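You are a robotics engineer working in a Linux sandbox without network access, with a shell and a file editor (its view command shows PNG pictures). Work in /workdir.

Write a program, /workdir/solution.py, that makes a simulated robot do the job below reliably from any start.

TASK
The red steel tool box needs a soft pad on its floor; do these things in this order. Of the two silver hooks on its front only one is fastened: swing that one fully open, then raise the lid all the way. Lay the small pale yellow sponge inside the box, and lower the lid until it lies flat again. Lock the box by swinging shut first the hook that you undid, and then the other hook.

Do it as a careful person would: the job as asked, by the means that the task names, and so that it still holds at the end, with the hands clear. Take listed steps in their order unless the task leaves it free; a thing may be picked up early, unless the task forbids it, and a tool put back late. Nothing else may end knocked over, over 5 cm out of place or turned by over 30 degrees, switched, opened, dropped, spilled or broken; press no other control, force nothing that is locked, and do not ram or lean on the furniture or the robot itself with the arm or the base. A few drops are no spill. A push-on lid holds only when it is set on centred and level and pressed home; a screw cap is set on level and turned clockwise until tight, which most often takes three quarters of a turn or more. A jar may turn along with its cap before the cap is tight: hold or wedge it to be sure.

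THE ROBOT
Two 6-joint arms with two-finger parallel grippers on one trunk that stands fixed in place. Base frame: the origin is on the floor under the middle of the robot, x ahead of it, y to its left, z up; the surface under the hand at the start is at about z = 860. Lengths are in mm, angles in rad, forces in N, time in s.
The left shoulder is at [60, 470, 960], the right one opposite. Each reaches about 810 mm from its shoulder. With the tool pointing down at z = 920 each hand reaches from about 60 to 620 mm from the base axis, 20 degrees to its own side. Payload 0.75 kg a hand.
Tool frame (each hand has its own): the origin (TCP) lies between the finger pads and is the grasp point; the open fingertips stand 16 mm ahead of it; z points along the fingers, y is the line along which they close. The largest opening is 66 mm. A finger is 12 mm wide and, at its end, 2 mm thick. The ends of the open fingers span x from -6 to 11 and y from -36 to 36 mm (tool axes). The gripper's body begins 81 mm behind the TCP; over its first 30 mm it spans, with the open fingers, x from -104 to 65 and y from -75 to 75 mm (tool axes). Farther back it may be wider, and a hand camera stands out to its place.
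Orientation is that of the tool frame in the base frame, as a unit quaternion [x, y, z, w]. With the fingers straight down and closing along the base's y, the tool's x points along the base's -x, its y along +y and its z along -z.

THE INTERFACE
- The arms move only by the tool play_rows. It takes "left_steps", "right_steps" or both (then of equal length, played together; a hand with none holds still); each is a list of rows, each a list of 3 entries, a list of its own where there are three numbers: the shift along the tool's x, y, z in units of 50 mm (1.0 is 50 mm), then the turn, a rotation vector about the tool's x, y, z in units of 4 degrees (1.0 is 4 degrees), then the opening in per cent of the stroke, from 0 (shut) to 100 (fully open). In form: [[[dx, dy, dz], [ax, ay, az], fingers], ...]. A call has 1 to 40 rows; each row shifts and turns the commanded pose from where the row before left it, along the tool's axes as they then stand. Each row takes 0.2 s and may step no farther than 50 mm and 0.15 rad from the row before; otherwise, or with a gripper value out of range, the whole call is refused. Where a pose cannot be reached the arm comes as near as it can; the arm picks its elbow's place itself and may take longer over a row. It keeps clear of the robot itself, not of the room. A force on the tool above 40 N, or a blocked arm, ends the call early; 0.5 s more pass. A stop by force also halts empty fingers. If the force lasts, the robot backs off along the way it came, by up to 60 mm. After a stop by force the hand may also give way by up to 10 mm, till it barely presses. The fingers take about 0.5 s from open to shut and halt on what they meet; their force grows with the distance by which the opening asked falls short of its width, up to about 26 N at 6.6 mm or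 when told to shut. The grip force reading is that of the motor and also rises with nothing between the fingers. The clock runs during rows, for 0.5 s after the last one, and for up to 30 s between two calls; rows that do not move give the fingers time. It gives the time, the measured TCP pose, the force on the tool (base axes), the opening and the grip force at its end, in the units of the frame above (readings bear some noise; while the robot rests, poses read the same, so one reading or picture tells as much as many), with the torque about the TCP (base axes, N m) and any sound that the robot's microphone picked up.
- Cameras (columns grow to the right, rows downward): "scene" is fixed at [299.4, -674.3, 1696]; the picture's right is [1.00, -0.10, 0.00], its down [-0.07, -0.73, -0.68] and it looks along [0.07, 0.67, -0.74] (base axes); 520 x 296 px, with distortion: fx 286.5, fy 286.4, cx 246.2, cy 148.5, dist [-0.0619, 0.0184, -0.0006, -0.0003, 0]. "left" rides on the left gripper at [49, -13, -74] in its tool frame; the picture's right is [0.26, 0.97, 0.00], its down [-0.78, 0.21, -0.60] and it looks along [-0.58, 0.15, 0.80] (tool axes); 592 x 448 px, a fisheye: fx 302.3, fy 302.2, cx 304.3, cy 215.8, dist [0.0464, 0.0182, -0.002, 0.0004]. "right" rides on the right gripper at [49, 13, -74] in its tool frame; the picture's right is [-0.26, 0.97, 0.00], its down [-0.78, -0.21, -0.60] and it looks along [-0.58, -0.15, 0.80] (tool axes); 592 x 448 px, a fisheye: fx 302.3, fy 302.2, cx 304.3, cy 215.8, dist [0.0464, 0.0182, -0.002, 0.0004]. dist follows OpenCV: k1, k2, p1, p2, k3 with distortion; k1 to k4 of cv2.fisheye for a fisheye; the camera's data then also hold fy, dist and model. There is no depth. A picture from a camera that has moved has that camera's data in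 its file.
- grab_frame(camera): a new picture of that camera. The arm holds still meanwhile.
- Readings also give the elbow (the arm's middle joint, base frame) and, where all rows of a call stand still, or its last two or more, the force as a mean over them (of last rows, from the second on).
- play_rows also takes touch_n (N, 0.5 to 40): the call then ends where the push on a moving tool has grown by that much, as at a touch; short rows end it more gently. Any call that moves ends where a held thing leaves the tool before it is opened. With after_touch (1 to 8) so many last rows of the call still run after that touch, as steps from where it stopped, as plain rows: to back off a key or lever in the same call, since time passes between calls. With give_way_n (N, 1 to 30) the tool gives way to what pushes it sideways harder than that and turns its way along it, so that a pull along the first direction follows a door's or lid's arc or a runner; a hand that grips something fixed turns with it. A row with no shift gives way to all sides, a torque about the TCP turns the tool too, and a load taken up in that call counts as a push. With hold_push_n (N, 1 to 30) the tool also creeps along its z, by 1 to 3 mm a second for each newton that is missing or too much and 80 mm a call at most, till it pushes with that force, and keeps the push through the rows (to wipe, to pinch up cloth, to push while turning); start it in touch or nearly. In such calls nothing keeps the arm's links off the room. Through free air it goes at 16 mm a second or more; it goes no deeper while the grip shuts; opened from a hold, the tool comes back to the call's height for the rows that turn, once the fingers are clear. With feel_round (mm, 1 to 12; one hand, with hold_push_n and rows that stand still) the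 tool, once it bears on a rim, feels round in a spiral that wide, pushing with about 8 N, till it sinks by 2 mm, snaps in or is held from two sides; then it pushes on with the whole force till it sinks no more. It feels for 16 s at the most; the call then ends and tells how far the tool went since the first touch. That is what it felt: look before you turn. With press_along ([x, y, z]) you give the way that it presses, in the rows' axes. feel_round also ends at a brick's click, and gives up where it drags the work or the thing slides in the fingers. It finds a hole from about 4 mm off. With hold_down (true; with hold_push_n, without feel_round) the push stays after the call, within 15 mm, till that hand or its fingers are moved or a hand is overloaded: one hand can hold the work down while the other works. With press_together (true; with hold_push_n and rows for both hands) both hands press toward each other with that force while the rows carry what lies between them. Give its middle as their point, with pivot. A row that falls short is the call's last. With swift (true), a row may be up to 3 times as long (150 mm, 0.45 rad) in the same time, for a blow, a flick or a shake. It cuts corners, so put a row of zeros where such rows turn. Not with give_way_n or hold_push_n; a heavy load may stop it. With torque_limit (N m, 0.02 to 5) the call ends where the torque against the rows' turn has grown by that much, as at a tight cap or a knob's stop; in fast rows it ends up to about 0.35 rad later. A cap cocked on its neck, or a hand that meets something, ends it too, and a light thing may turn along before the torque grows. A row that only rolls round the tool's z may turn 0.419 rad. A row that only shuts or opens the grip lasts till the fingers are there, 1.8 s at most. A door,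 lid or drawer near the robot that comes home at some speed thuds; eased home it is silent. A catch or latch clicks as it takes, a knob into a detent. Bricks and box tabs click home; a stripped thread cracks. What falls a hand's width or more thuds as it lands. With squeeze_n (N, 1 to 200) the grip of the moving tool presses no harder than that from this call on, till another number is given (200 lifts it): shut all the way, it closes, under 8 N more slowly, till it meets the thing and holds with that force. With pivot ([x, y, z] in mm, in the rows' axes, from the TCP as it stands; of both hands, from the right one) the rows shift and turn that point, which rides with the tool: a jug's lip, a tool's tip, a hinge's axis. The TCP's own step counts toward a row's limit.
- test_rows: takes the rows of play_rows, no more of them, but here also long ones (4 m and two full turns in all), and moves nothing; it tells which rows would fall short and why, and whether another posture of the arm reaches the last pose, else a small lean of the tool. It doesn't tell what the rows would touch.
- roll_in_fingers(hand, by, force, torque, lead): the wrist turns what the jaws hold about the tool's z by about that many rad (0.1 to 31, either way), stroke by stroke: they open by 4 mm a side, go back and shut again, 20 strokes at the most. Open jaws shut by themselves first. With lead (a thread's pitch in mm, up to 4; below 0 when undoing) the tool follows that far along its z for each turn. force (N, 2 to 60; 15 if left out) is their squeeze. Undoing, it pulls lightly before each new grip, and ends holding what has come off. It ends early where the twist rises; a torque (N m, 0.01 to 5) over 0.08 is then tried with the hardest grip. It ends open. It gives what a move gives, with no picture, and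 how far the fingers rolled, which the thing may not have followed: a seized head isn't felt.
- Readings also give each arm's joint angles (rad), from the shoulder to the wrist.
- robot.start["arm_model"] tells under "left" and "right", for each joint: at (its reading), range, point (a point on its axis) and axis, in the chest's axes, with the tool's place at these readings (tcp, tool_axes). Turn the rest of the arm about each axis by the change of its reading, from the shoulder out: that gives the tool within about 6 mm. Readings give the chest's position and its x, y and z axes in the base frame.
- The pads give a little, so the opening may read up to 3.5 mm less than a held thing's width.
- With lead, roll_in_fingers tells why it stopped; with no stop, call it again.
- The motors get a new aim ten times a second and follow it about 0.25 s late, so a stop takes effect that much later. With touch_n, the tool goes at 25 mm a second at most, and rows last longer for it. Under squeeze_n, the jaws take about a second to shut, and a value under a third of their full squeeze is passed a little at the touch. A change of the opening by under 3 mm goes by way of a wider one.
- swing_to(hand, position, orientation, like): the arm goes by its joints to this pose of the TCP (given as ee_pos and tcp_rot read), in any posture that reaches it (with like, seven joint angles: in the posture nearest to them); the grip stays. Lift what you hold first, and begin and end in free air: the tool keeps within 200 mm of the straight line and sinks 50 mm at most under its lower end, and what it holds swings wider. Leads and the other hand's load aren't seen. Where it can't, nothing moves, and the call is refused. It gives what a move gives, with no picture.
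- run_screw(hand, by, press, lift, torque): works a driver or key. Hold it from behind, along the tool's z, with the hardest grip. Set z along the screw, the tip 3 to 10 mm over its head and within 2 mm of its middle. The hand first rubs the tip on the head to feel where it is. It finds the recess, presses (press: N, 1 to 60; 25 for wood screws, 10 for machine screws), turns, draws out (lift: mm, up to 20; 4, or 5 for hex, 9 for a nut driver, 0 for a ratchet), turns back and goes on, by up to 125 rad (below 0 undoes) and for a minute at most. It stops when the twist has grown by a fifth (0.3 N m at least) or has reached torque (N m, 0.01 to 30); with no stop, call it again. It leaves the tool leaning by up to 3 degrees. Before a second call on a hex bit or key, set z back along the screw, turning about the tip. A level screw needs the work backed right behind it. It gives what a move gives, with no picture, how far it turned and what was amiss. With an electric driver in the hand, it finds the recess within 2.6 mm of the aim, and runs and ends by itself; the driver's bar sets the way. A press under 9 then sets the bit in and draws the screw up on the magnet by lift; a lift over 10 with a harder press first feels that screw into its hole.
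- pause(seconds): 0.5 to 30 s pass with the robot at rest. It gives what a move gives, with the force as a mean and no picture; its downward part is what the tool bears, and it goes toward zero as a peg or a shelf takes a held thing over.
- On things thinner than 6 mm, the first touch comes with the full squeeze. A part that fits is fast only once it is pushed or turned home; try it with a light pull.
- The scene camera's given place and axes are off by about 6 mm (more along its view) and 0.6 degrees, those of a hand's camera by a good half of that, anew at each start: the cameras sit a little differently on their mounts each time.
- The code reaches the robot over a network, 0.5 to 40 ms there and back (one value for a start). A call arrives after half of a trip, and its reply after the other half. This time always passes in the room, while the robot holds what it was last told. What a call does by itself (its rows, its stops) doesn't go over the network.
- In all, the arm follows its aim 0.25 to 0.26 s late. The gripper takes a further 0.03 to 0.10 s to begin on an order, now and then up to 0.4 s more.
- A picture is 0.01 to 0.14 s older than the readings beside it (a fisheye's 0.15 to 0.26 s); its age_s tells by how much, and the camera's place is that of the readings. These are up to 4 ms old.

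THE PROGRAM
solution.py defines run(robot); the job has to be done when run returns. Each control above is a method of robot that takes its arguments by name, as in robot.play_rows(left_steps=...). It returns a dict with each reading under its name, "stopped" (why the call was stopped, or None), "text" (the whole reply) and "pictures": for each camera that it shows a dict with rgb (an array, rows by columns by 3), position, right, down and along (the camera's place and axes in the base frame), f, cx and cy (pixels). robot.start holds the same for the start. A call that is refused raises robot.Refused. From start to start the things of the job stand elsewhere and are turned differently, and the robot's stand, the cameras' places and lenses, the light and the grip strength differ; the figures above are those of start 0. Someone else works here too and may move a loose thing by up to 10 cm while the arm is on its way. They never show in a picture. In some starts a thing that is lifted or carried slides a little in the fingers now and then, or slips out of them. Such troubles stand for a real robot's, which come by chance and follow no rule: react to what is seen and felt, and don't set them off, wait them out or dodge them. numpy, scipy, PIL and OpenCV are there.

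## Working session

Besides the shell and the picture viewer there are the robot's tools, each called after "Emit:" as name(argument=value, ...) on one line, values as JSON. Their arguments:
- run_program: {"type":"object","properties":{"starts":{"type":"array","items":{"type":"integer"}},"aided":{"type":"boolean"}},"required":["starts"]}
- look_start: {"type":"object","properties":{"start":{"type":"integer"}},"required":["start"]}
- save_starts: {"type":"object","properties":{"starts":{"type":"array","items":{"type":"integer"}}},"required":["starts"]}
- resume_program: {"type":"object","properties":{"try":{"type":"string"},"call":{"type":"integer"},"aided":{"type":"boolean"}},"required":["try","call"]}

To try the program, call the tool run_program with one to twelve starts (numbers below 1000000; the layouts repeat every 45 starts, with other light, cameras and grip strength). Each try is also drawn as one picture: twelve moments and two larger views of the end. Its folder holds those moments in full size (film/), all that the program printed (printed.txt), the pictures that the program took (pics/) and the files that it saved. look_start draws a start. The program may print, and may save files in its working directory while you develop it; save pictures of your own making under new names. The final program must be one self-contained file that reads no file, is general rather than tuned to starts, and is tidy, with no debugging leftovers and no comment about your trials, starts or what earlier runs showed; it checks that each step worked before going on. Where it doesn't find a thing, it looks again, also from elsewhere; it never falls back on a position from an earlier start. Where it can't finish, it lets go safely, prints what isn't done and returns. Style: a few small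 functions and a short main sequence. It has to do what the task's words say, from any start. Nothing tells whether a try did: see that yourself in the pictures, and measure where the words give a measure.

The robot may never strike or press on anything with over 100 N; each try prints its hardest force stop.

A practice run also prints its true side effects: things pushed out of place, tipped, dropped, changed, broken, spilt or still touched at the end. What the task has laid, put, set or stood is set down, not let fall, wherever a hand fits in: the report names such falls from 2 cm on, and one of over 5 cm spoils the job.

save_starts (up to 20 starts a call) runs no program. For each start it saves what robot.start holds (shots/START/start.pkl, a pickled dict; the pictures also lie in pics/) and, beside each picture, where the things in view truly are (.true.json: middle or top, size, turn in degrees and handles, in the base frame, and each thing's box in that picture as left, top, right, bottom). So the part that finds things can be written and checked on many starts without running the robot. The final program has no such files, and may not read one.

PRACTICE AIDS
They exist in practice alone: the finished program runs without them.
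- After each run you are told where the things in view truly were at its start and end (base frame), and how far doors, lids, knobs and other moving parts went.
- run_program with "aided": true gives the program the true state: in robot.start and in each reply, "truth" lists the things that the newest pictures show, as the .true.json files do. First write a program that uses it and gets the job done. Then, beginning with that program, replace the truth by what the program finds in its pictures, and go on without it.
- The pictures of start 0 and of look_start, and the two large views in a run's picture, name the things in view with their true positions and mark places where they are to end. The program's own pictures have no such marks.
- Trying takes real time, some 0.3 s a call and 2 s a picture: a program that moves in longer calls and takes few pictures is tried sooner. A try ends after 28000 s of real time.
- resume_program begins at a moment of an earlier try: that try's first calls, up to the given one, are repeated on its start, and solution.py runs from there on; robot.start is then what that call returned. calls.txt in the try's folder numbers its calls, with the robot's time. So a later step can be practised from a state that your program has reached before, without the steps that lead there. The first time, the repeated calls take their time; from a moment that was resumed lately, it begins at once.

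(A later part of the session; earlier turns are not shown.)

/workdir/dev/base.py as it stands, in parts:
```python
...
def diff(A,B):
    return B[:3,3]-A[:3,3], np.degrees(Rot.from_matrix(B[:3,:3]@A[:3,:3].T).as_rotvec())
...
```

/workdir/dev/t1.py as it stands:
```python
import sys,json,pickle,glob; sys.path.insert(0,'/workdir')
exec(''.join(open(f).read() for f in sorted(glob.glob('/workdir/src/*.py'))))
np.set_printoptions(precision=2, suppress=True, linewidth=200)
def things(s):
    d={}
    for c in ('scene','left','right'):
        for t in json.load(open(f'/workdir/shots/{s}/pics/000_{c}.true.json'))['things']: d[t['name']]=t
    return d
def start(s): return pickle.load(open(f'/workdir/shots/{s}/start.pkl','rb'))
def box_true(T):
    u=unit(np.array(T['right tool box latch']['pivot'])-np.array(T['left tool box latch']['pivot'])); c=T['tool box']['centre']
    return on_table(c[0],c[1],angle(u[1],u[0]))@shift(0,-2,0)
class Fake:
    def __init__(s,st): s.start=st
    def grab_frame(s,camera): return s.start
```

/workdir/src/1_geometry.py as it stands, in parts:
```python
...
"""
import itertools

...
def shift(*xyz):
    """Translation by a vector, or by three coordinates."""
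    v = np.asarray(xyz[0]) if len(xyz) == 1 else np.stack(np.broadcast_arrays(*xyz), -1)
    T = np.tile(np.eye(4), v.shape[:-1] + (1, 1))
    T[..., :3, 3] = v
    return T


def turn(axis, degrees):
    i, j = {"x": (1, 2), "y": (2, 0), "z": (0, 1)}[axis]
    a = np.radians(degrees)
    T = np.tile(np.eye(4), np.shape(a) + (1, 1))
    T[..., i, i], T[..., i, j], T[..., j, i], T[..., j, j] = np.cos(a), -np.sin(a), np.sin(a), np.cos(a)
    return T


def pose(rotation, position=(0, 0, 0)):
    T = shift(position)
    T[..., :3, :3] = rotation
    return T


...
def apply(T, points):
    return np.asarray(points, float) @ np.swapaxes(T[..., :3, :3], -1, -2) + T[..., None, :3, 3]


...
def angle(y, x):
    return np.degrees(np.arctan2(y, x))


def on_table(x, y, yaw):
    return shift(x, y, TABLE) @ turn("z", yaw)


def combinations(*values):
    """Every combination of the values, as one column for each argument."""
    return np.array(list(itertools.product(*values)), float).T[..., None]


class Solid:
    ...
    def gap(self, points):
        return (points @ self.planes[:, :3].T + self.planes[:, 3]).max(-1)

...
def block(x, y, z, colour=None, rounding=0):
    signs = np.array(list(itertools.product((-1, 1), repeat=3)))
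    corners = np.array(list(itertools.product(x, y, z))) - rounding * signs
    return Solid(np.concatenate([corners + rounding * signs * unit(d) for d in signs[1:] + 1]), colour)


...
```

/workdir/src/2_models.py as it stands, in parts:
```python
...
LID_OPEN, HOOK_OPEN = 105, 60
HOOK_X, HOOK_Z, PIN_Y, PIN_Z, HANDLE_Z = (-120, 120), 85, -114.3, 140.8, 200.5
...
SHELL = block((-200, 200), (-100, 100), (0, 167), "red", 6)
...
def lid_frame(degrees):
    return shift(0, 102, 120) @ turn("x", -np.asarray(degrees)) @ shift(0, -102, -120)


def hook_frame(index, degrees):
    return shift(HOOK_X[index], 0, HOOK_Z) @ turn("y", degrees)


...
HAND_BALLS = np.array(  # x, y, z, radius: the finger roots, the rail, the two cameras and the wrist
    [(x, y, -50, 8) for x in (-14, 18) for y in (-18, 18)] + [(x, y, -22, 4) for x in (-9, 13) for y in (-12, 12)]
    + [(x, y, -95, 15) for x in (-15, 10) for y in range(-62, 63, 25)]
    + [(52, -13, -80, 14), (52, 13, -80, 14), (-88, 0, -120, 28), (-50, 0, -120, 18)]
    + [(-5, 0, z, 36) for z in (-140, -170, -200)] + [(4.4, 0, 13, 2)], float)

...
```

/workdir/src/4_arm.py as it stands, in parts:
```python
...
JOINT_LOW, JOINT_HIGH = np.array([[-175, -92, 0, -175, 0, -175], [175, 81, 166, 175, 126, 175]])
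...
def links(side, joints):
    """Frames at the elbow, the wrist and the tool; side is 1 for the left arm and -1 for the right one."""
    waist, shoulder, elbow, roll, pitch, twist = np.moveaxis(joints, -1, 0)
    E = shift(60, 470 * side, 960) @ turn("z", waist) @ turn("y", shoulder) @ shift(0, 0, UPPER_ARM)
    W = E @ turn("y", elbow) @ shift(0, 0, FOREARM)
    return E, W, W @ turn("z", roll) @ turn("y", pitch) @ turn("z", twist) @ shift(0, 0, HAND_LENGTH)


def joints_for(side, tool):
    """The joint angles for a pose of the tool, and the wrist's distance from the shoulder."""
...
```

```bash
cd /workdir; cat > src/5_plans.py <<'E'
# ---------------------------------------------------------------- plans
# A plan offers many paths of the tool in the box's frame, each from a pose clear of the work and back to one.

Plan = namedtuple("Plan", "paths dislike lid")
DOWN = turn("y", 180)
STAND_OFF = shift(0, 0, -75)
WALLS = [block((x - 2, x + 2), (-100, 100), (0, 120)) for x in (-198, 198)] + [
    block((-200, 200), (y - 2, y + 2), (0, 120)) for y in (-98, 98)]
LID_OBSTACLES = [block((-200, 200), (-100, 100), (118, 167)), block((-66, 66), (-3, 3), (160, 203))]


def make_plan(work, dislike, lid):
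    paths = np.concatenate([work[:, :1] @ STAND_OFF, work, work[:, -1:] @ STAND_OFF], 1)
    return Plan(paths, dislike.ravel(), np.pad(np.broadcast_to(lid, work.shape[1]), 1, "edge"))


def hook_plan(index, start, goal, overrun=4):
    """The shut fingertips push the hook's tab round its arc; on opening they first pass in front of the pin."""
    yaw, along, outward = combinations((-25, 0, 25), (-15, 0, 15, 25, 35, 45), (10, 20, 35, 50, 65))
    hand = turn("z", yaw) @ turn("y", along) @ turn("x", outward) @ turn("z", 90) @ DOWN
    sense = np.sign(goal - start)
    angles = np.linspace(start - 12 * sense, goal + overrun * sense, 9)
    depth = np.interp(angles, (35, 50), (-119.5, -114)) if sense > 0 else np.full(9, -112)
    skin = np.array([(u * (5 + 0.27 * d) - 0.06 * d, v * (1.8 + 0.39 * d), -d)
                     for d in range(0, 16) for u in (-1, 0, 1) for v in (-1, 0, 1) if u or v])
    skin = apply(turn("y", -angles) @ hand, skin)
    y = depth - skin[..., 1].max(-1)
    z = 50 + 8 * np.maximum(np.sin(np.radians(angles - along)) * -sense, 0)
    over_tab = (skin[..., 1] + y[..., None] > -125) & (abs(skin[..., 2] + z[..., None] - 53.5) < 9.5)
    x = 9.25 - sense * (1.75 + np.where(over_tab, sense * skin[..., 0], 0).max(-1))
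    tips = hook_frame(index, angles) @ shift(x, y, z) @ turn("y", -angles)
    dislike = (yaw / 100) ** 2 + ((along - 20) / 120) ** 2 + ((outward - 40) / 150) ** 2
    return make_plan(tips @ hand @ shift(-4.4, 0, -15.2), dislike, 0)


def handle_grip(about, along, flip):
    return turn("x", about) @ turn("y", along) @ turn("z", flip) @ DOWN @ shift(-2.5, 0, -2)


def slide_plan():
    about, along, flip = combinations(range(-50, 51, 10), range(-50, 51, 10), (0, 180))
    grip = shift(0, 0, HANDLE_Z) @ handle_grip(about, along, flip)
    return make_plan(np.repeat(grip, 2, 1), (about ** 2 + along ** 2) / 150 ** 2, 0)


def lid_plan(start, goal):
    """The handle, or a pin of the lid, is pinched so that it can swivel between the fingers."""
    angles = np.linspace(start, goal, 15)
    share = angles / LID_OPEN

    def carried(x, y, z):
        return shift((lid_frame(angles) @ shift(x, y, z))[..., :3, 3])

    shut, raised, along, flip = combinations((-40, -25, -10), (-55, -65, -75), (-45, -30, -15, 0, 15, 30, 45), (0, 180))
    by_handle = carried(0 * flip, 0, HANDLE_Z) @ handle_grip(shut + (raised - shut) * share, along, flip)
    x, shut, raised = combinations(HOOK_X, (45, 60), (50, 60, 70))
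    by_pin = (carried(x, PIN_Y, PIN_Z) @ turn("x", shut + (raised - shut) * share) @ turn("z", 90) @ DOWN
              @ shift(-3.5, 0, -7))
    dislike = np.concatenate([(along / 150) ** 2, ((raised - shut) / 80) ** 2])
    return make_plan(np.concatenate([by_handle, by_pin]), dislike, angles)


def sponge_plan(sponge):
    """The sponge, at this pose in the box's frame, is gripped across its width and set down level."""
    lean, flip, x, swivel = combinations((-35, -25, -12, 0, 12, 25, 35), (0, 180), range(-90, 91, 45), (-60, -30, 0, 30, 60))
    grip = shift(0, 0, 18) @ turn("y", lean) @ turn("z", flip) @ DOWN @ shift(-3, 0, -5)
    laid = on_floor(x, angle(sponge[1, 0], sponge[0, 0]) + swivel)
    lift = shift(0, 0, 195)
    way = [sponge @ grip, lift @ sponge @ grip, lift @ laid @ grip, shift(0, 0, 60) @ laid @ grip, laid @ grip]
    work = np.concatenate(np.broadcast_arrays(*way), 1)
    work = np.insert(work, 1, (work[:, 0] + work[:, 1]) / 2, 1)
    work = np.insert(work, 3, pose(work[:, 2, :3, :3], work[:, 2:4, :3, 3].mean(1)), 1)
    return make_plan(work, (lean / 100) ** 2 + (x / 300) ** 2 + (swivel / 300) ** 2, LID_OPEN)


def on_floor(x, yaw):
    return shift(x, 0, 3) @ turn("z", yaw)


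def crowding(points, radii, lid, wanted):
    """How far balls in the box's frame fall short of the gap wanted to the box and the table."""
    on_lid = apply(inv(lid_frame(lid)), points)
    gaps = [solid.gap(points) for solid in WALLS] + [solid.gap(on_lid) for solid in LID_OBSTACLES] + [points[..., 2]]
    return (np.maximum(1 - (np.min(gaps, 0) - radii) / wanted, 0) ** 2).max(1).sum(-1) * 2


def strains(side, place, plan):
    """How hard each path is for an arm, with the box at this place: 0 is easy, and about 1 is the limit."""
    joints, reach = joints_for(side, place @ plan.paths)
    margins = np.minimum(joints - JOINT_LOW - [0, 0, 0, 0, 14, 0], JOINT_HIGH - joints).min(1)
    strain = (plan.dislike + (np.maximum(reach.max(1) - 500, 0) / 78) ** 2 + 99 * (reach.max(1) > 592)
              + (np.maximum(1 - margins / 18, 0) ** 2).sum(-1) * 1.5
              + 99 * (abs(np.diff(joints, axis=1)).max((1, 2)) > 100))
    able = strain < 5
    elbow, wrist, _ = [(inv(place) @ T)[..., None, :3, 3] for T in links(side, joints[able])]
    forearm = wrist + (elbow - wrist) * np.linspace(0.2, 1, 5)[:, None]
    strain[able] += (crowding(apply(plan.paths[able], HAND_BALLS[:, :3]), HAND_BALLS[:, 3], plan.lid, 13)
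                     + crowding(forearm, 35, plan.lid, 30))
    return strain


def easiest(place, plan):
    """The least strain of any path, with that arm's side and the path."""
    table = np.array([strains(side, place, plan) for side in (1, -1)])
    arm, path = np.unravel_index(table.argmin(), table.shape)
    return table.min(), (1, -1)[arm], plan.paths[path]


def clear_track(home, sponge, edge):
    """Corners of the way along which the box may slide: past the sponge, to the table's edge, then along it."""
    x, y = home[:2, 3]
    near, away = min(edge + 105, x), np.sign(y - sponge[1, 3])
    for aside in y + away * np.arange(0, 200, 10):
        places = shift(np.linspace(0, near - x, 8), aside - y, 0) @ home
        if SHELL.gap(apply(inv(places), [sponge[:3, 3] + [0, 0, 14]])).min() > 65:
            break
    return np.array([(x, y), (x, aside), (near, aside), (near, away * max(away * aside, 320))])


E
sed -i 's/^import itertools$/import itertools\nfrom collections import namedtuple/' src/1_geometry.py
sed -i 's/ + \[(4.4, 0, 13, 2)\], float)/, float)/' src/2_models.py
cat > /tmp/p.py <<'E'
exec(open('/workdir/dev/t1.py').read())
import time
def desc(place,plan):
    c,side,path=easiest(place,plan); D=joints_for(side,place@path)[1].max()
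    return f"{'L' if side>0 else 'R'}{c:.2f}/{D:.0f}",c,path
H=[hook_plan(0,0,60),hook_plan(0,60,0),hook_plan(1,60,0)]; Lp=lid_plan(0,105); S=slide_plan()
t0=time.time()
for s in map(int,sys.argv[1:]):
    T=things(s); B=box_true(T); sp=on_table(*T['waxing sponge']['centre'][:2],100); tr=clear_track(B,sp,sp[0,3]-145)
    print(s,tr.round().tolist(),round(angle(B[1,0],B[0,0])))
    P=[shift(*(p-tr[0]),0)@B for p in tr]
    print('   legs',[desc(np.array([a,a,b,b]),S)[0] for a,b in zip(P,P[1:])])
    for p in [tr[0],*np.linspace(tr[2],tr[3],5)]:
        pl=shift(*(p-tr[0]),0)@B
        print('  ',p.round(),[desc(pl,x)[0] for x in (*H,Lp,sponge_plan(inv(pl)@sp))])
print(time.time()-t0)
E
python3 /tmp/p.py 0 13 19 29 9 34 11 1 43
```

```text
0 [[470.0, -103.0], [470.0, -93.0], [310.0, -93.0], [310.0, 320.0]] -100
   legs ['R0.09/495', 'R0.09/499', 'L0.22/524']
   [ 470. -103.] ['L0.03/494', 'R0.02/487', 'R0.00/364', 'R1.22/569', 'R0.26/501']
   [310. -93.] ['R0.02/494', 'R0.00/502', 'R0.00/361', 'R0.09/524', 'R0.04/495']
   [310.  11.] ['L0.00/465', 'L0.00/466', 'R0.00/435', 'L0.81/547', 'R0.13/515']
   [310. 114.] ['L0.00/380', 'L0.00/376', 'R0.00/480', 'L0.10/525', 'R0.75/554']
   [310. 217.] ['L0.00/306', 'L0.00/312', 'L0.00/497', 'L0.00/488', 'R100.88/600']
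   [310. 320.] ['L0.02/309', 'L0.02/313', 'L0.00/406', 'L0.08/522', 'R108.08/687']
13 [[454.0, 151.0], [454.0, 151.0], [310.0, 151.0], [310.0, 320.0]] -76
   legs ['L0.06/485', 'L0.06/485', 'L0.01/506']
   [454. 151.] ['L0.00/461', 'L0.00/462', 'R0.00/490', 'L0.62/532', 'R103.58/630']
   [310. 151.] ['L0.00/446', 'L0.00/445', 'R0.00/453', 'L0.00/495', 'R8.20/586']
   [310. 193.] ['L0.01/411', 'L0.00/408', 'R0.00/487', 'L0.00/479', 'R31.62/590']
   [310. 235.] ['L0.02/394', 'L0.00/374', 'R0.00/494', 'L0.00/465', 'R103.47/629']
   [310. 278.] ['L0.03/364', 'L0.02/367', 'R0.02/498', 'L0.10/456', 'L105.02/650']
   [310. 320.] ['L0.05/319', 'L0.03/345', 'L0.00/503', 'L0.41/549', 'L105.02/650']
19 [[488.0, -104.0], [488.0, -4.0], [310.0, -4.0], [310.0, 320.0]] -90
   legs ['R0.32/534', 'R0.23/516', 'L0.09/494']
   [ 488. -104.] ['R0.01/491', 'R0.01/492', 'R0.02/405', 'R2.93/566', 'R11.80/564']
   [310.  -4.] ['L0.01/497', 'L0.01/502', 'R0.00/382', 'R0.72/540', 'R0.11/508']
   [310.  77.] ['L0.00/451', 'L0.00/451', 'R0.00/443', 'L0.20/535', 'R0.41/533']
   [310. 158.] ['L0.00/385', 'L0.00/381', 'R0.00/469', 'L0.00/498', 'R7.98/579']
   [310. 239.] ['L0.01/325', 'L0.00/328', 'L0.01/499', 'L0.00/473', 'R103.18/622']
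   [310. 320.] ['L0.03/315', 'L0.02/323', 'L0.00/448', 'L0.20/534', 'R108.32/690']
29 [[519.0, 134.0], [519.0, 164.0], [360.0, 164.0], [360.0, 320.0]] -84
   legs ['L0.09/497', 'L0.07/508', 'L0.04/497']
   [519. 134.] ['L0.00/463', 'L0.00/463', 'R0.01/485', 'L2.96/567', 'L103.60/634']
   [360. 164.] ['L0.00/403', 'L0.00/401', 'R0.00/492', 'L0.04/515', 'R11.84/588']
   [360. 203.] ['L0.00/372', 'L0.00/368', 'R0.00/492', 'L0.00/502', 'R102.98/617']
   [360. 242.] ['L0.00/343', 'L0.00/343', 'R0.02/496', 'L0.00/492', 'L103.60/634']
   [360. 281.] ['L0.00/316', 'L0.00/320', 'L0.01/484', 'L0.00/484', 'L103.60/634']
   [360. 320.] ['L0.00/291', 'L0.00/300', 'L0.00/475', 'L0.12/480', 'L103.60/634']
9 [[583.0, -40.0], [583.0, -40.0], [410.0, -40.0], [410.0, 320.0]] 94
   legs ['R0.60/552', 'R0.83/564', 'L0.27/530']
   [583. -40.] ['R114.39/782', 'R114.56/782', 'L106.02/661', 'R2.32/578', 'R91.24/590']
   [410. -40.] ['R104.25/638', 'R104.49/640', 'L1.81/576', 'R0.16/503', 'R1.15/544']
   [410.  50.] ['L103.85/630', 'L101.94/605', 'L1.64/587', 'L0.16/506', 'R2.59/568']
   [410. 140.] ['L89.20/577', 'L70.17/573', 'L2.01/582', 'L0.00/497', 'R33.46/588']
   [410. 230.] ['L27.49/591', 'L11.22/585', 'L3.42/591', 'L0.00/439', 'R105.64/659']
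   [410. 320.] ['L4.39/587', 'L11.72/575', 'L4.71/578', 'L0.01/394', 'R111.15/730']
34 [[554.0, -9.0], [554.0, 11.0], [410.0, 11.0], [410.0, 320.0]] 82
   legs ['L0.80/562', 'L0.75/561', 'L0.09/506']
   [554.  -9.] ['R109.46/725', 'R109.52/723', 'L107.55/686', 'R1.70/578', 'R8.38/588']
   [410.  11.] ['R103.08/619', 'R103.31/617', 'L7.71/589', 'L0.22/520', 'R0.59/534']
   [410.  88.] ['L103.46/621', 'L100.85/600', 'L8.29/576', 'L0.01/507', 'R1.37/582']
   [410. 165.] ['L89.22/577', 'L70.56/585', 'L8.90/585', 'L0.00/455', 'R101.04/602']
   [410. 243.] ['L40.28/573', 'L41.22/591', 'L9.66/581', 'L0.00/412', 'R105.71/660']
   [410. 320.] ['L20.72/583', 'L41.17/573', 'L11.12/588', 'L0.43/379', 'R110.56/722']
11 [[523.0, -14.0], [523.0, -14.0], [360.0, -14.0], [360.0, 320.0]] 81
   legs ['R0.35/534', 'R0.38/537', 'L0.09/503']
   [523. -14.] ['R107.31/694', 'R107.40/693', 'L106.18/664', 'R1.21/556', 'R4.09/589']
   [360. -14.] ['R2.18/580', 'R6.84/581', 'L4.92/588', 'L0.21/519', 'R0.18/522']
   [360.  69.] ['L100.78/599', 'L100.67/597', 'L3.32/590', 'L0.00/504', 'R0.58/544']
   [360. 153.] ['L39.87/568', 'L22.62/590', 'L4.00/579', 'L0.00/445', 'R7.64/569']
   [360. 236.] ['L4.27/583', 'L11.54/571', 'L4.31/571', 'L0.00/396', 'R103.67/634']
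   [360. 320.] ['L3.07/586', 'L4.29/577', 'L5.10/581', 'L1.20/487', 'R109.16/703']
1 [[458.0, -96.0], [458.0, -86.0], [310.0, -86.0], [310.0, 320.0]] 97
   legs ['R0.07/509', 'R0.07/509', 'L0.41/542']
   [458. -96.] ['R106.03/670', 'R106.11/669', 'L7.07/581', 'R0.08/522', 'R9.08/559']
   [310. -86.] ['R2.12/578', 'R6.04/584', 'L0.40/521', 'R0.00/486', 'R1.01/461']
   [310.  16.] ['L89.37/584', 'L10.90/586', 'L0.18/522', 'R0.16/508', 'R0.27/516']
   [310. 117.] ['L1.42/589', 'L3.13/559', 'L0.23/532', 'L0.13/505', 'R1.37/583']
   [310. 219.] ['L1.09/578', 'L0.72/559', 'L0.33/521', 'L0.13/454', 'R102.71/610']
   [310. 320.] ['L0.93/557', 'L1.02/563', 'L0.64/517', 'L0.74/375', 'R108.57/694']
43 [[448.0, -58.0], [448.0, -58.0], [310.0, -58.0], [310.0, 320.0]] 109
   legs ['R0.08/504', 'R0.08/504', 'L0.34/533']
   [448. -58.] ['L108.39/705', 'L106.89/677', 'L0.78/552', 'R0.08/522', 'R22.85/565']
   [310. -58.] ['R103.17/608', 'L70.67/592', 'L0.07/517', 'R0.00/480', 'R6.70/522']
   [310.  36.] ['L1.44/590', 'L1.16/581', 'L0.06/483', 'R0.17/509', 'R2.62/575']
   [310. 131.] ['L0.51/541', 'L0.37/542', 'L0.07/473', 'L0.28/516', 'R7.89/588']
   [310. 225.] ['L0.36/541', 'L0.24/520', 'L0.15/464', 'L0.14/452', 'R103.33/626']
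   [310. 320.] ['L0.45/531', 'L0.31/538', 'L0.21/469', 'L0.38/381', 'R109.25/704']
3.735186815261841
```

```bash
cd /workdir; python3 - <<'E'
s=open('src/5_plans.py').read()
s=s.replace('''STAND_OFF = shift(0, 0, -75)
''','')
s=s.replace('''def make_plan(work, dislike, lid):
    paths = np.concatenate([work[:, :1] @ STAND_OFF, work, work[:, -1:] @ STAND_OFF], 1)
''','''def make_plan(work, dislike, lid, stand_off):
    back = shift(0, 0, -stand_off)
    paths = np.concatenate([work[:, :1] @ back, work, work[:, -1:] @ back], 1)
''')
s=s.replace("dislike, 0)","dislike, 0, 45)").replace("/ 150 ** 2, 0)","/ 150 ** 2, 0, 60)").replace("dislike, angles)","dislike, angles, 55)")
s=s.replace("(-15, 0, 15, 25, 35, 45), (10, 20, 35, 50, 65)","(-15, 0, 15, 25, 35, 45), (8, 14, 22, 35, 50, 65)")
a=s.index('def sponge_plan'); b=s.index('def crowding')
s=s[:a]+'''def sponge_plan(sponge):
    """The sponge, at this pose in the box's frame, is gripped across its width and set down level."""
    lean, flip, x, swivel = combinations(range(-36, 37, 12), (0, 180), range(-100, 101, 25), range(-60, 61, 20))
    grip = shift(0, 0, 18) @ turn("y", lean) @ turn("z", flip) @ DOWN @ shift(-3, 0, -5)
    pick, lay = sponge @ grip, shift(x, 0, FLOOR) @ turn("z", angle(sponge[1, 0], sponge[0, 0]) + swivel) @ grip
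    above_pick, above_lay = [shift(0, 0, 110) @ T @ shift(0, 0, -50) for T in (pick, lay)]
    way = [pick, halfway(pick, above_pick), above_pick, halfway(above_pick, above_lay), above_lay,
           halfway(lay, above_lay), lay, halfway(lay, above_lay), above_lay]
    dislike = (lean / 120) ** 2 + (x / 400) ** 2 + (swivel / 300) ** 2
    return make_plan(np.concatenate([pick @ shift(0, 0, -45), *way], 1), dislike, LID_OPEN, 0)


def halfway(first, second):
    return pose(first[..., :3, :3], (first[..., :3, 3] + second[..., :3, 3]) / 2)


'''+s[b:]
s=s.replace('DOWN = turn','FLOOR = 3\nDOWN = turn')
open('src/5_plans.py','w').write(s)
s=open('src/2_models.py').read()
s=s.replace("(x, y, -50, 8)","(x, y, -50, 4)").replace("(x, y, -22, 4)","(x, y, -22, 0)")
open('src/2_models.py','w').write(s)
E
python3 /tmp/p.py 13 29 25 9 34 11 24 1 | cut -c1-110
```

```text
13 [[454.0, 151.0], [454.0, 151.0], [310.0, 151.0], [310.0, 320.0]] -76
   legs ['L0.04/507', 'L0.05/510', 'L0.01/498']
   [454. 151.] ['L0.00/445', 'L0.00/447', 'R0.00/490', 'L0.17/532', 'R3.91/591']
   [310. 151.] ['L0.00/425', 'L0.00/425', 'R0.00/449', 'L0.00/452', 'R0.42/544']
   [310. 193.] ['L0.00/389', 'L0.00/387', 'R0.00/485', 'L0.00/434', 'R1.10/577']
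   [310. 235.] ['L0.00/354', 'L0.00/350', 'R0.00/494', 'L0.00/419', 'R3.95/592']
   [310. 278.] ['L0.00/321', 'L0.00/320', 'R0.02/498', 'L0.01/450', 'L101.33/603']
   [310. 320.] ['L0.02/308', 'L0.00/294', 'L0.00/486', 'L0.02/510', 'L101.33/603']
29 [[519.0, 134.0], [519.0, 164.0], [360.0, 164.0], [360.0, 320.0]] -84
   legs ['L0.08/503', 'L0.07/508', 'L0.02/507']
   [519. 134.] ['L0.00/452', 'L0.00/454', 'R0.01/485', 'L1.51/567', 'L17.32/588']
   [360. 164.] ['L0.00/384', 'L0.00/383', 'R0.00/488', 'L0.00/476', 'R0.68/546']
   [360. 203.] ['L0.00/352', 'L0.00/349', 'R0.00/492', 'L0.00/462', 'R1.32/578']
   [360. 242.] ['L0.00/322', 'L0.00/320', 'L0.02/509', 'L0.00/451', 'L5.28/588']
   [360. 281.] ['L0.00/294', 'L0.00/297', 'L0.00/496', 'L0.00/443', 'L2.89/588']
   [360. 320.] ['L0.00/269', 'L0.00/277', 'L0.00/460', 'L0.00/477', 'L1.37/588']
25 [[472.0, 162.0], [472.0, 162.0], [310.0, 162.0], [310.0, 320.0]] 96
   legs ['L0.05/507', 'L0.06/482', 'L0.01/485']
   [472. 162.] ['L103.01/610', 'L100.81/600', 'L2.73/578', 'L0.01/507', 'R14.38/586']
   [310. 162.] ['L0.94/573', 'L0.89/570', 'L0.10/513', 'L0.01/460', 'R0.69/549']
   [310. 202.] ['L0.74/555', 'L0.62/556', 'L0.15/494', 'L0.01/382', 'R1.32/581']
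   [310. 241.] ['L0.74/565', 'L0.56/544', 'L0.12/499', 'L0.01/358', 'R5.32/592']
   [310. 281.] ['L0.59/550', 'L0.60/557', 'L0.14/504', 'L0.09/335', 'L10.08/569']
   [310. 320.] ['L0.63/560', 'L0.53/549', 'L0.11/481', 'L0.44/354', 'L5.20/563']
9 [[583.0, -40.0], [583.0, -40.0], [410.0, -40.0], [410.0, 320.0]] 94
   legs ['R0.56/545', 'R0.83/564', 'L0.18/508']
   [583. -40.] ['R112.92/766', 'R113.12/766', 'L105.76/657', 'R1.67/578', 'R14.84/562']
   [410. -40.] ['R103.40/621', 'R103.63/623', 'L1.17/571', 'R0.01/503', 'R1.02/506']
   [410.  50.] ['L103.72/627', 'L101.10/603', 'L1.07/576', 'L0.02/506', 'R0.92/554']
   [410. 140.] ['L68.99/584', 'L53.08/577', 'L1.35/566', 'L0.00/492', 'R1.89/581']
   [410. 230.] ['L7.05/583', 'L10.53/579', 'L1.42/578', 'L0.00/433', 'R100.98/601']
   [410. 320.] ['L3.93/577', 'L3.65/588', 'L2.08/553', 'L0.00/387', 'R107.38/674']
34 [[554.0, -9.0], [554.0, 11.0], [410.0, 11.0], [410.0, 320.0]] 82
   legs ['L0.70/554', 'L0.75/561', 'L0.09/506']
   [554.  -9.] ['R108.68/714', 'R108.83/713', 'L107.19/681', 'R1.09/578', 'R2.30/584']
   [410.  11.] ['R102.67/609', 'R102.88/608', 'L4.08/590', 'L0.08/488', 'R0.11/507']
   [410.  88.] ['L103.29/617', 'L100.68/596', 'L4.53/574', 'L0.00/503', 'R0.35/538']
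   [410. 165.] ['L69.11/586', 'L53.52/588', 'L3.62/588', 'L0.00/451', 'R1.55/583']
   [410. 243.] ['L30.41/575', 'L30.76/589', 'L4.13/589', 'L0.00/407', 'R101.07/602']
   [410. 320.] ['L7.52/590', 'L13.14/586', 'L6.49/586', 'L0.05/374', 'R106.91/666']
11 [[523.0, -14.0], [523.0, -14.0], [360.0, -14.0], [360.0, 320.0]] 81
   legs ['R0.31/532', 'R0.37/537', 'L0.08/502']
   [523. -14.] ['R106.63/684', 'R106.78/683', 'L105.87/658', 'R0.60/556', 'R1.59/557']
   [360. -14.] ['R1.12/573', 'R1.41/588', 'L2.64/586', 'L0.07/519', 'R0.06/490']
   [360.  69.] ['L100.66/596', 'L100.92/601', 'L2.07/587', 'L0.00/500', 'R0.11/497']
   [360. 153.] ['L30.08/573', 'L11.10/592', 'L1.93/591', 'L0.00/440', 'R0.57/551']
   [360. 236.] ['L3.83/574', 'L3.54/584', 'L1.84/566', 'L0.00/389', 'R17.75/576']
   [360. 320.] ['L1.73/590', 'L2.37/583', 'L1.81/574', 'L0.67/373', 'R105.92/647']
24 [[540.0, -54.0], [540.0, -44.0], [360.0, -44.0], [360.0, 320.0]] 92
   legs ['R0.30/531', 'R0.33/521', 'L0.11/501']
   [540. -54.] ['R108.93/717', 'R109.18/718', 'L104.22/633', 'R0.44/539', 'R5.51/552']
   [360. -44.] ['R2.47/587', 'R10.53/589', 'L0.83/568', 'R0.01/481', 'R0.36/467']
   [360.  47.] ['L100.72/598', 'L100.53/593', 'L0.61/542', 'L0.01/487', 'R0.20/518']
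   [360. 138.] ['L3.77/591', 'L9.98/569', 'L0.68/553', 'L0.00/472', 'R0.66/551']
   [360. 229.] ['L1.76/589', 'L2.45/569', 'L0.77/541', 'L0.00/411', 'R14.80/577']
   [360. 320.] ['L1.57/585', 'L1.79/585', 'L0.62/537', 'L0.12/363', 'R106.22/653']
1 [[458.0, -96.0], [458.0, -86.0], [310.0, -86.0], [310.0, 320.0]] 97
   legs ['R0.07/509', 'R0.07/509', 'L0.26/522']
   [458. -96.] ['R104.85/652', 'R104.96/651', 'L3.59/585', 'R0.01/486', 'R7.23/518']
   [310. -86.] ['R0.96/566', 'R1.39/580', 'L0.12/515', 'R0.00/479', 'R1.36/484']
   [310.  16.] ['R3.92/587', 'L10.39/586', 'L0.08/509', 'R0.02/507', 'R0.08/494']
   [310. 117.] ['L1.07/564', 'L1.27/585', 'L0.09/513', 'L0.01/448', 'R0.37/539']
   [310. 219.] ['L0.69/545', 'L0.52/547', 'L0.14/493', 'L0.01/377', 'R2.62/576']
   [310. 320.] ['L0.61/559', 'L0.48/547', 'L0.11/477', 'L0.42/358', 'R105.56/640']
4.8399434089660645
```

```bash
cd /workdir; cat > /tmp/p2.py <<'E'
exec(open('/workdir/dev/t1.py').read())
def desc(place,plan):
    c,side,path=easiest(place,plan); D=joints_for(side,place@path)[1].max()
    return f"{'L' if side>0 else 'R'}{c:.2f}/{D:.0f}"
H=[hook_plan(0,0,60),hook_plan(0,60,0),hook_plan(1,60,0)]; Lp=lid_plan(0,105); S=slide_plan()
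for x in (410,370):
  for yaw in (90,105,115,125,140):
    for y in (130,220,300):
        pl=on_table(x,y,yaw); sp=on_table(x+40,-270,100)
        print(x,y,yaw,*[desc(pl,p) for p in (*H,Lp,sponge_plan(inv(pl)@sp))])
pl=on_table(360,320,90)
for p in H[:2]:
    st=strains(1,pl,p); i=st.argmin(); print(combinations((-25, 0, 25), (-15, 0, 15, 25, 35, 45), (8, 14, 22, 35, 50, 65))[:,i,0]); print(joints_for(1,pl@p.paths[i])[0][[0,1,-1]],joints_for(1,pl@p.paths[i])[1]); print(p.paths[i][:,:3,3].T)
    P=apply(p.paths[i],HAND_BALLS[:,:3]); g=(SHELL.gap(P)-HAND_BALLS[:,3]).min(0); print([(HAND_BALLS[k].tolist(),round(g[k])) for k in np.argsort(g)[:5]])
E
python3 /tmp/p2.py
```

```text
410 130 90 L96.75/584 L53.43/590 L1.81/589 L0.00/490 R1.05/571
410 220 90 L30.05/570 L11.11/591 L2.20/573 L0.00/432 R15.92/589
410 300 90 L3.84/592 L11.23/575 L2.50/565 L0.00/390 R106.26/654
410 130 105 L30.38/586 L10.33/583 L0.28/536 L0.01/468 R5.61/567
410 220 105 L1.90/586 L2.27/592 L0.57/537 L0.00/460 R101.61/604
410 300 105 L2.54/569 L2.50/574 L0.81/545 L0.00/414 R107.04/668
410 130 115 L3.49/584 L3.45/583 L0.07/484 L0.01/504 R15.80/578
410 220 115 L1.14/565 L1.33/587 L0.11/517 L0.01/494 R104.08/617
410 300 115 L1.15/577 L1.15/581 L0.20/517 L0.00/433 R107.78/680
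410 130 125 L0.97/574 L0.91/571 L0.02/496 L0.10/508 R26.30/589
410 220 125 L0.56/543 L0.55/554 L0.07/471 L0.01/496 R105.17/632
410 300 125 L0.62/559 L0.52/551 L0.07/491 L0.01/427 R108.68/695
410 130 140 L0.25/527 L0.13/517 L0.00/448 L0.15/516 R79.23/590
410 220 140 L0.09/506 L0.08/500 L0.01/453 L0.65/517 R106.34/656
410 300 140 L0.16/527 L0.09/502 L0.04/480 L0.22/505 R110.33/718
370 130 90 L30.23/580 L10.56/588 L1.10/574 L0.00/476 R0.57/549
370 220 90 L2.69/580 L2.76/585 L1.03/559 L0.00/416 R15.41/572
370 300 90 L2.41/575 L2.30/586 L1.02/550 L0.01/344 R105.46/638
370 130 105 L1.42/587 L2.16/591 L0.11/500 L0.01/465 R3.04/586
370 220 105 L1.14/580 L1.14/580 L0.19/508 L0.00/445 R17.02/586
370 300 105 L1.20/583 L0.92/568 L0.26/526 L0.00/397 R106.10/651
370 130 115 L0.78/565 L0.91/571 L0.02/504 L0.06/512 R6.52/585
370 220 115 L0.65/561 L0.49/550 L0.07/483 L0.01/446 R100.63/592
370 300 115 L0.61/542 L0.45/543 L0.12/510 L0.01/383 R106.73/663
370 130 125 L0.34/540 L0.28/535 L0.00/485 L0.15/515 R25.47/565
370 220 125 L0.29/539 L0.12/516 L0.04/492 L0.10/499 R103.19/612
370 300 125 L0.19/524 L0.19/514 L0.11/477 L0.01/431 R107.53/676
370 130 140 L0.08/511 L0.06/511 L0.00/415 L0.05/491 R57.02/583
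370 220 140 L0.05/502 L0.04/488 L0.02/403 L0.52/483 R105.31/635
370 300 140 L0.05/510 L0.07/493 L0.04/448 L0.50/504 R109.00/699
[25. 15. 22.]
[[-20.91  48.11  28.9  -27.08 106.7  129.96]
 [-23.08  45.15  41.87 -26.24  96.79 132.57]
 [-14.69  39.98  49.8  -25.34  97.96 141.4 ]] [586.73 565.91 562.29 558.05 553.56 548.76 544.16 537.77 532.12 528.25 549.58]
[[-110.62 -127.53 -117.09 -106.82  -97.42  -87.86  -80.48  -75.99  -71.32  -67.88  -50.97]
 [-138.28 -127.56 -127.56 -127.56 -127.56 -127.56 -127.38 -123.89 -122.06 -122.06 -132.78]
 [ 192.81  152.51  152.6   150.62  146.96  142.29  136.56  131.28  124.19  116.38  156.68]]
[([-14.0, -18.0, -50.0, 4.0], 10), ([-15.0, -62.0, -95.0, 15.0], 12), ([-9.0, -12.0, -22.0, 0.0], 14), ([10.0, -62.0, -95.0, 15.0], 19), ([-15.0, -37.0, -95.0, 15.0], 22)]
[ 0. 15. 14.]
[[-16.53  40.22  52.53 -18.16  96.62 164.7 ]
 [-18.16  39.8   61.35 -18.31  88.14 165.79]
 [-22.21  46.94  29.27 -20.22 110.42 153.63]] [543.35 521.13 524.96 530.06 535.76 541.48 546.86 552.05 557.44 562.21 586.25]
[[ -41.59  -52.89  -53.08  -56.08  -61.48  -68.53  -76.53  -85.71  -95.75 -106.05  -94.75]
 [-128.32 -117.43 -117.43 -117.43 -117.43 -117.43 -117.43 -117.43 -117.43 -117.43 -128.32]
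 [ 132.02   89.85  100.65  112.15  122.82  131.77  138.73  143.95  148.56  151.09  193.26]]
[([-15.0, -62.0, -95.0, 15.0], 11), ([-14.0, -18.0, -50.0, 4.0], 12), ([-14.0, 18.0, -50.0, 4.0], 12), ([-15.0, -37.0, -95.0, 15.0], 13), ([-9.0, 12.0, -22.0, 0.0], 14)]
```

```bash
cd /workdir; python3 - <<'E'
s=open('src/5_plans.py').read()
s=s.replace('''    yaw, along, outward = combinations((-25, 0, 25), (-15, 0, 15, 25, 35, 45), (8, 14, 22, 35, 50, 65))
    hand = turn("z", yaw) @ turn("y", along) @ turn("x", outward) @ turn("z", 90) @ DOWN
    sense = np.sign(goal - start)
    angles = np.linspace(start - 12 * sense, goal + overrun * sense, 9)
''','''    sense = np.sign(goal - start)
    angles = np.linspace(start - 12 * sense, goal + overrun * sense, 9)
    shut, opened, outward, roll = combinations((-20, 0, 15, 30, 45), (-20, 0, 15, 25, 35), (6, 10, 15, 22, 35, 50, 65),
                                               range(-45, 46, 15))
    along = shut + (opened - shut) * angles / HOOK_OPEN
    hand = turn("y", along) @ turn("x", outward) @ turn("z", 90 + roll) @ DOWN
''')
s=s.replace("dislike = (yaw / 100) ** 2 + ((along - 20) / 120) ** 2 + ((outward - 40) / 150) ** 2","dislike = (roll / 120) ** 2 + ((shut - opened) / 100) ** 2 + ((opened - 20) / 100) ** 2 + ((outward - 40) / 150) ** 2")
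s=s.replace("margins / 18","margins / 14")
open('src/5_plans.py','w').write(s)
E
sed -i 's/print(combinations.*\[:,i,0\]);/print(combinations((-20, 0, 15, 30, 45), (-20, 0, 15, 25, 35), (6, 10, 15, 22, 35, 50, 65),range(-45, 46, 15))[:,i,0]);/; s/(90,105,115,125,140)/(82,90,105,115)/' /tmp/p2.py; time python3 /tmp/p2.py
```

```text
410 130 82 L103.77/633 L103.12/617 L2.68/584 L0.00/474 R0.86/568
410 220 82 L100.59/595 L13.47/591 L2.66/583 L0.00/419 R18.01/584
410 300 82 L2.51/592 L4.63/585 L3.56/592 L0.00/381 R106.05/649
410 130 90 L103.24/621 L100.78/602 L1.18/576 L0.00/490 R1.05/571
410 220 90 L5.02/582 L7.18/581 L1.18/576 L0.00/432 R15.92/589
410 300 90 L2.21/587 L2.35/587 L1.92/573 L0.00/390 R106.31/654
410 130 105 L100.57/595 L6.45/592 L0.15/518 L0.01/468 R5.61/567
410 220 105 L1.23/584 L0.82/566 L0.18/526 L0.00/460 R101.29/604
410 300 105 L0.97/568 L0.98/552 L0.29/524 L0.00/414 R107.11/668
410 130 115 L1.58/584 L0.91/570 L0.04/500 L0.01/504 R15.80/578
410 220 115 L0.70/562 L0.38/540 L0.04/504 L0.00/494 R103.99/617
410 300 115 L0.44/548 L0.41/529 L0.06/500 L0.00/433 R107.85/680
370 130 82 L100.78/602 L17.12/585 L1.35/579 L0.00/460 R0.45/537
370 220 82 L2.33/591 L1.94/580 L1.20/575 L0.00/403 R2.28/589
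370 300 82 L1.28/574 L1.28/583 L1.63/573 L0.03/363 R105.30/634
370 130 90 L3.65/591 L6.99/582 L0.57/539 L0.00/476 R0.57/549
370 220 90 L1.23/580 L1.17/564 L0.44/539 L0.00/416 R15.41/572
370 300 90 L0.97/567 L0.91/570 L0.74/554 L0.00/373 R105.50/638
370 130 105 L1.25/585 L0.72/561 L0.06/513 L0.01/465 R3.04/586
370 220 105 L0.46/549 L0.31/530 L0.06/490 L0.00/445 R17.02/586
370 300 105 L0.60/557 L0.38/541 L0.09/513 L0.00/397 R106.16/651
370 130 115 L0.68/562 L0.33/536 L0.02/504 L0.06/512 R6.52/585
370 220 115 L0.18/527 L0.12/504 L0.03/499 L0.01/446 R100.74/598
370 300 115 L0.27/536 L0.16/518 L0.06/467 L0.00/431 R106.80/663
[30. 15. 10.  0.]
[[-17.91  38.79  48.47 -34.35  92.28 163.51]
 [-20.87  39.06  55.13 -34.42  84.88 164.98]
 [-19.12  38.19  49.92 -16.5   96.75 160.86]] [552.51 537.12 538.06 537.9  537.38 536.23 534.57 530.55 528.3  527.69 549.31]
[[-108.23 -132.37 -120.48 -108.73  -99.06  -90.05  -81.4   -75.43  -71.33  -68.47  -57.75]
 [-132.81 -125.   -125.   -125.   -125.   -125.   -124.82 -121.33 -119.5  -119.5  -127.31]
 [ 187.81  150.64  152.59  151.69  148.49  143.51  137.61  131.09  124.18  116.48  159.48]]
[([-14.0, -18.0, -50.0, 4.0], 10), ([-14.0, 18.0, -50.0, 4.0], 13), ([-9.0, 12.0, -22.0, 0.0], 14), ([-9.0, -12.0, -22.0, 0.0], 14), ([-15.0, -62.0, -95.0, 15.0], 21)]
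[45. 35. 22. 15.]
[[ -8.63  45.59  51.27 -34.53 101.51 161.5 ]
 [-11.47  44.26  60.39 -34.78  93.52 163.64]
 [ -9.78  45.5   46.08 -47.6  103.8  159.16]] [546.27 523.71 525.89 528.13 530.45 532.71 534.83 536.41 537.2  537.52 557.57]
[[ -28.29  -51.02  -52.41  -55.93  -61.57  -68.45  -76.32  -84.81  -92.59 -100.3   -70.45]
 [-135.74 -118.88 -118.88 -118.88 -118.88 -118.88 -118.88 -118.88 -118.88 -118.88 -135.74]
 [ 122.91   87.92  100.41  111.3   120.94  129.5   136.93  142.28  145.62  147.55  176.7 ]]
[([-15.0, -62.0, -95.0, 15.0], 11), ([-9.0, -12.0, -22.0, 0.0], 16), ([-14.0, -18.0, -50.0, 4.0], 17), ([-15.0, -37.0, -95.0, 15.0], 17), ([-9.0, 12.0, -22.0, 0.0], 22)]
real	0m5.541s
user	0m5.471s
sys	0m0.247s
```

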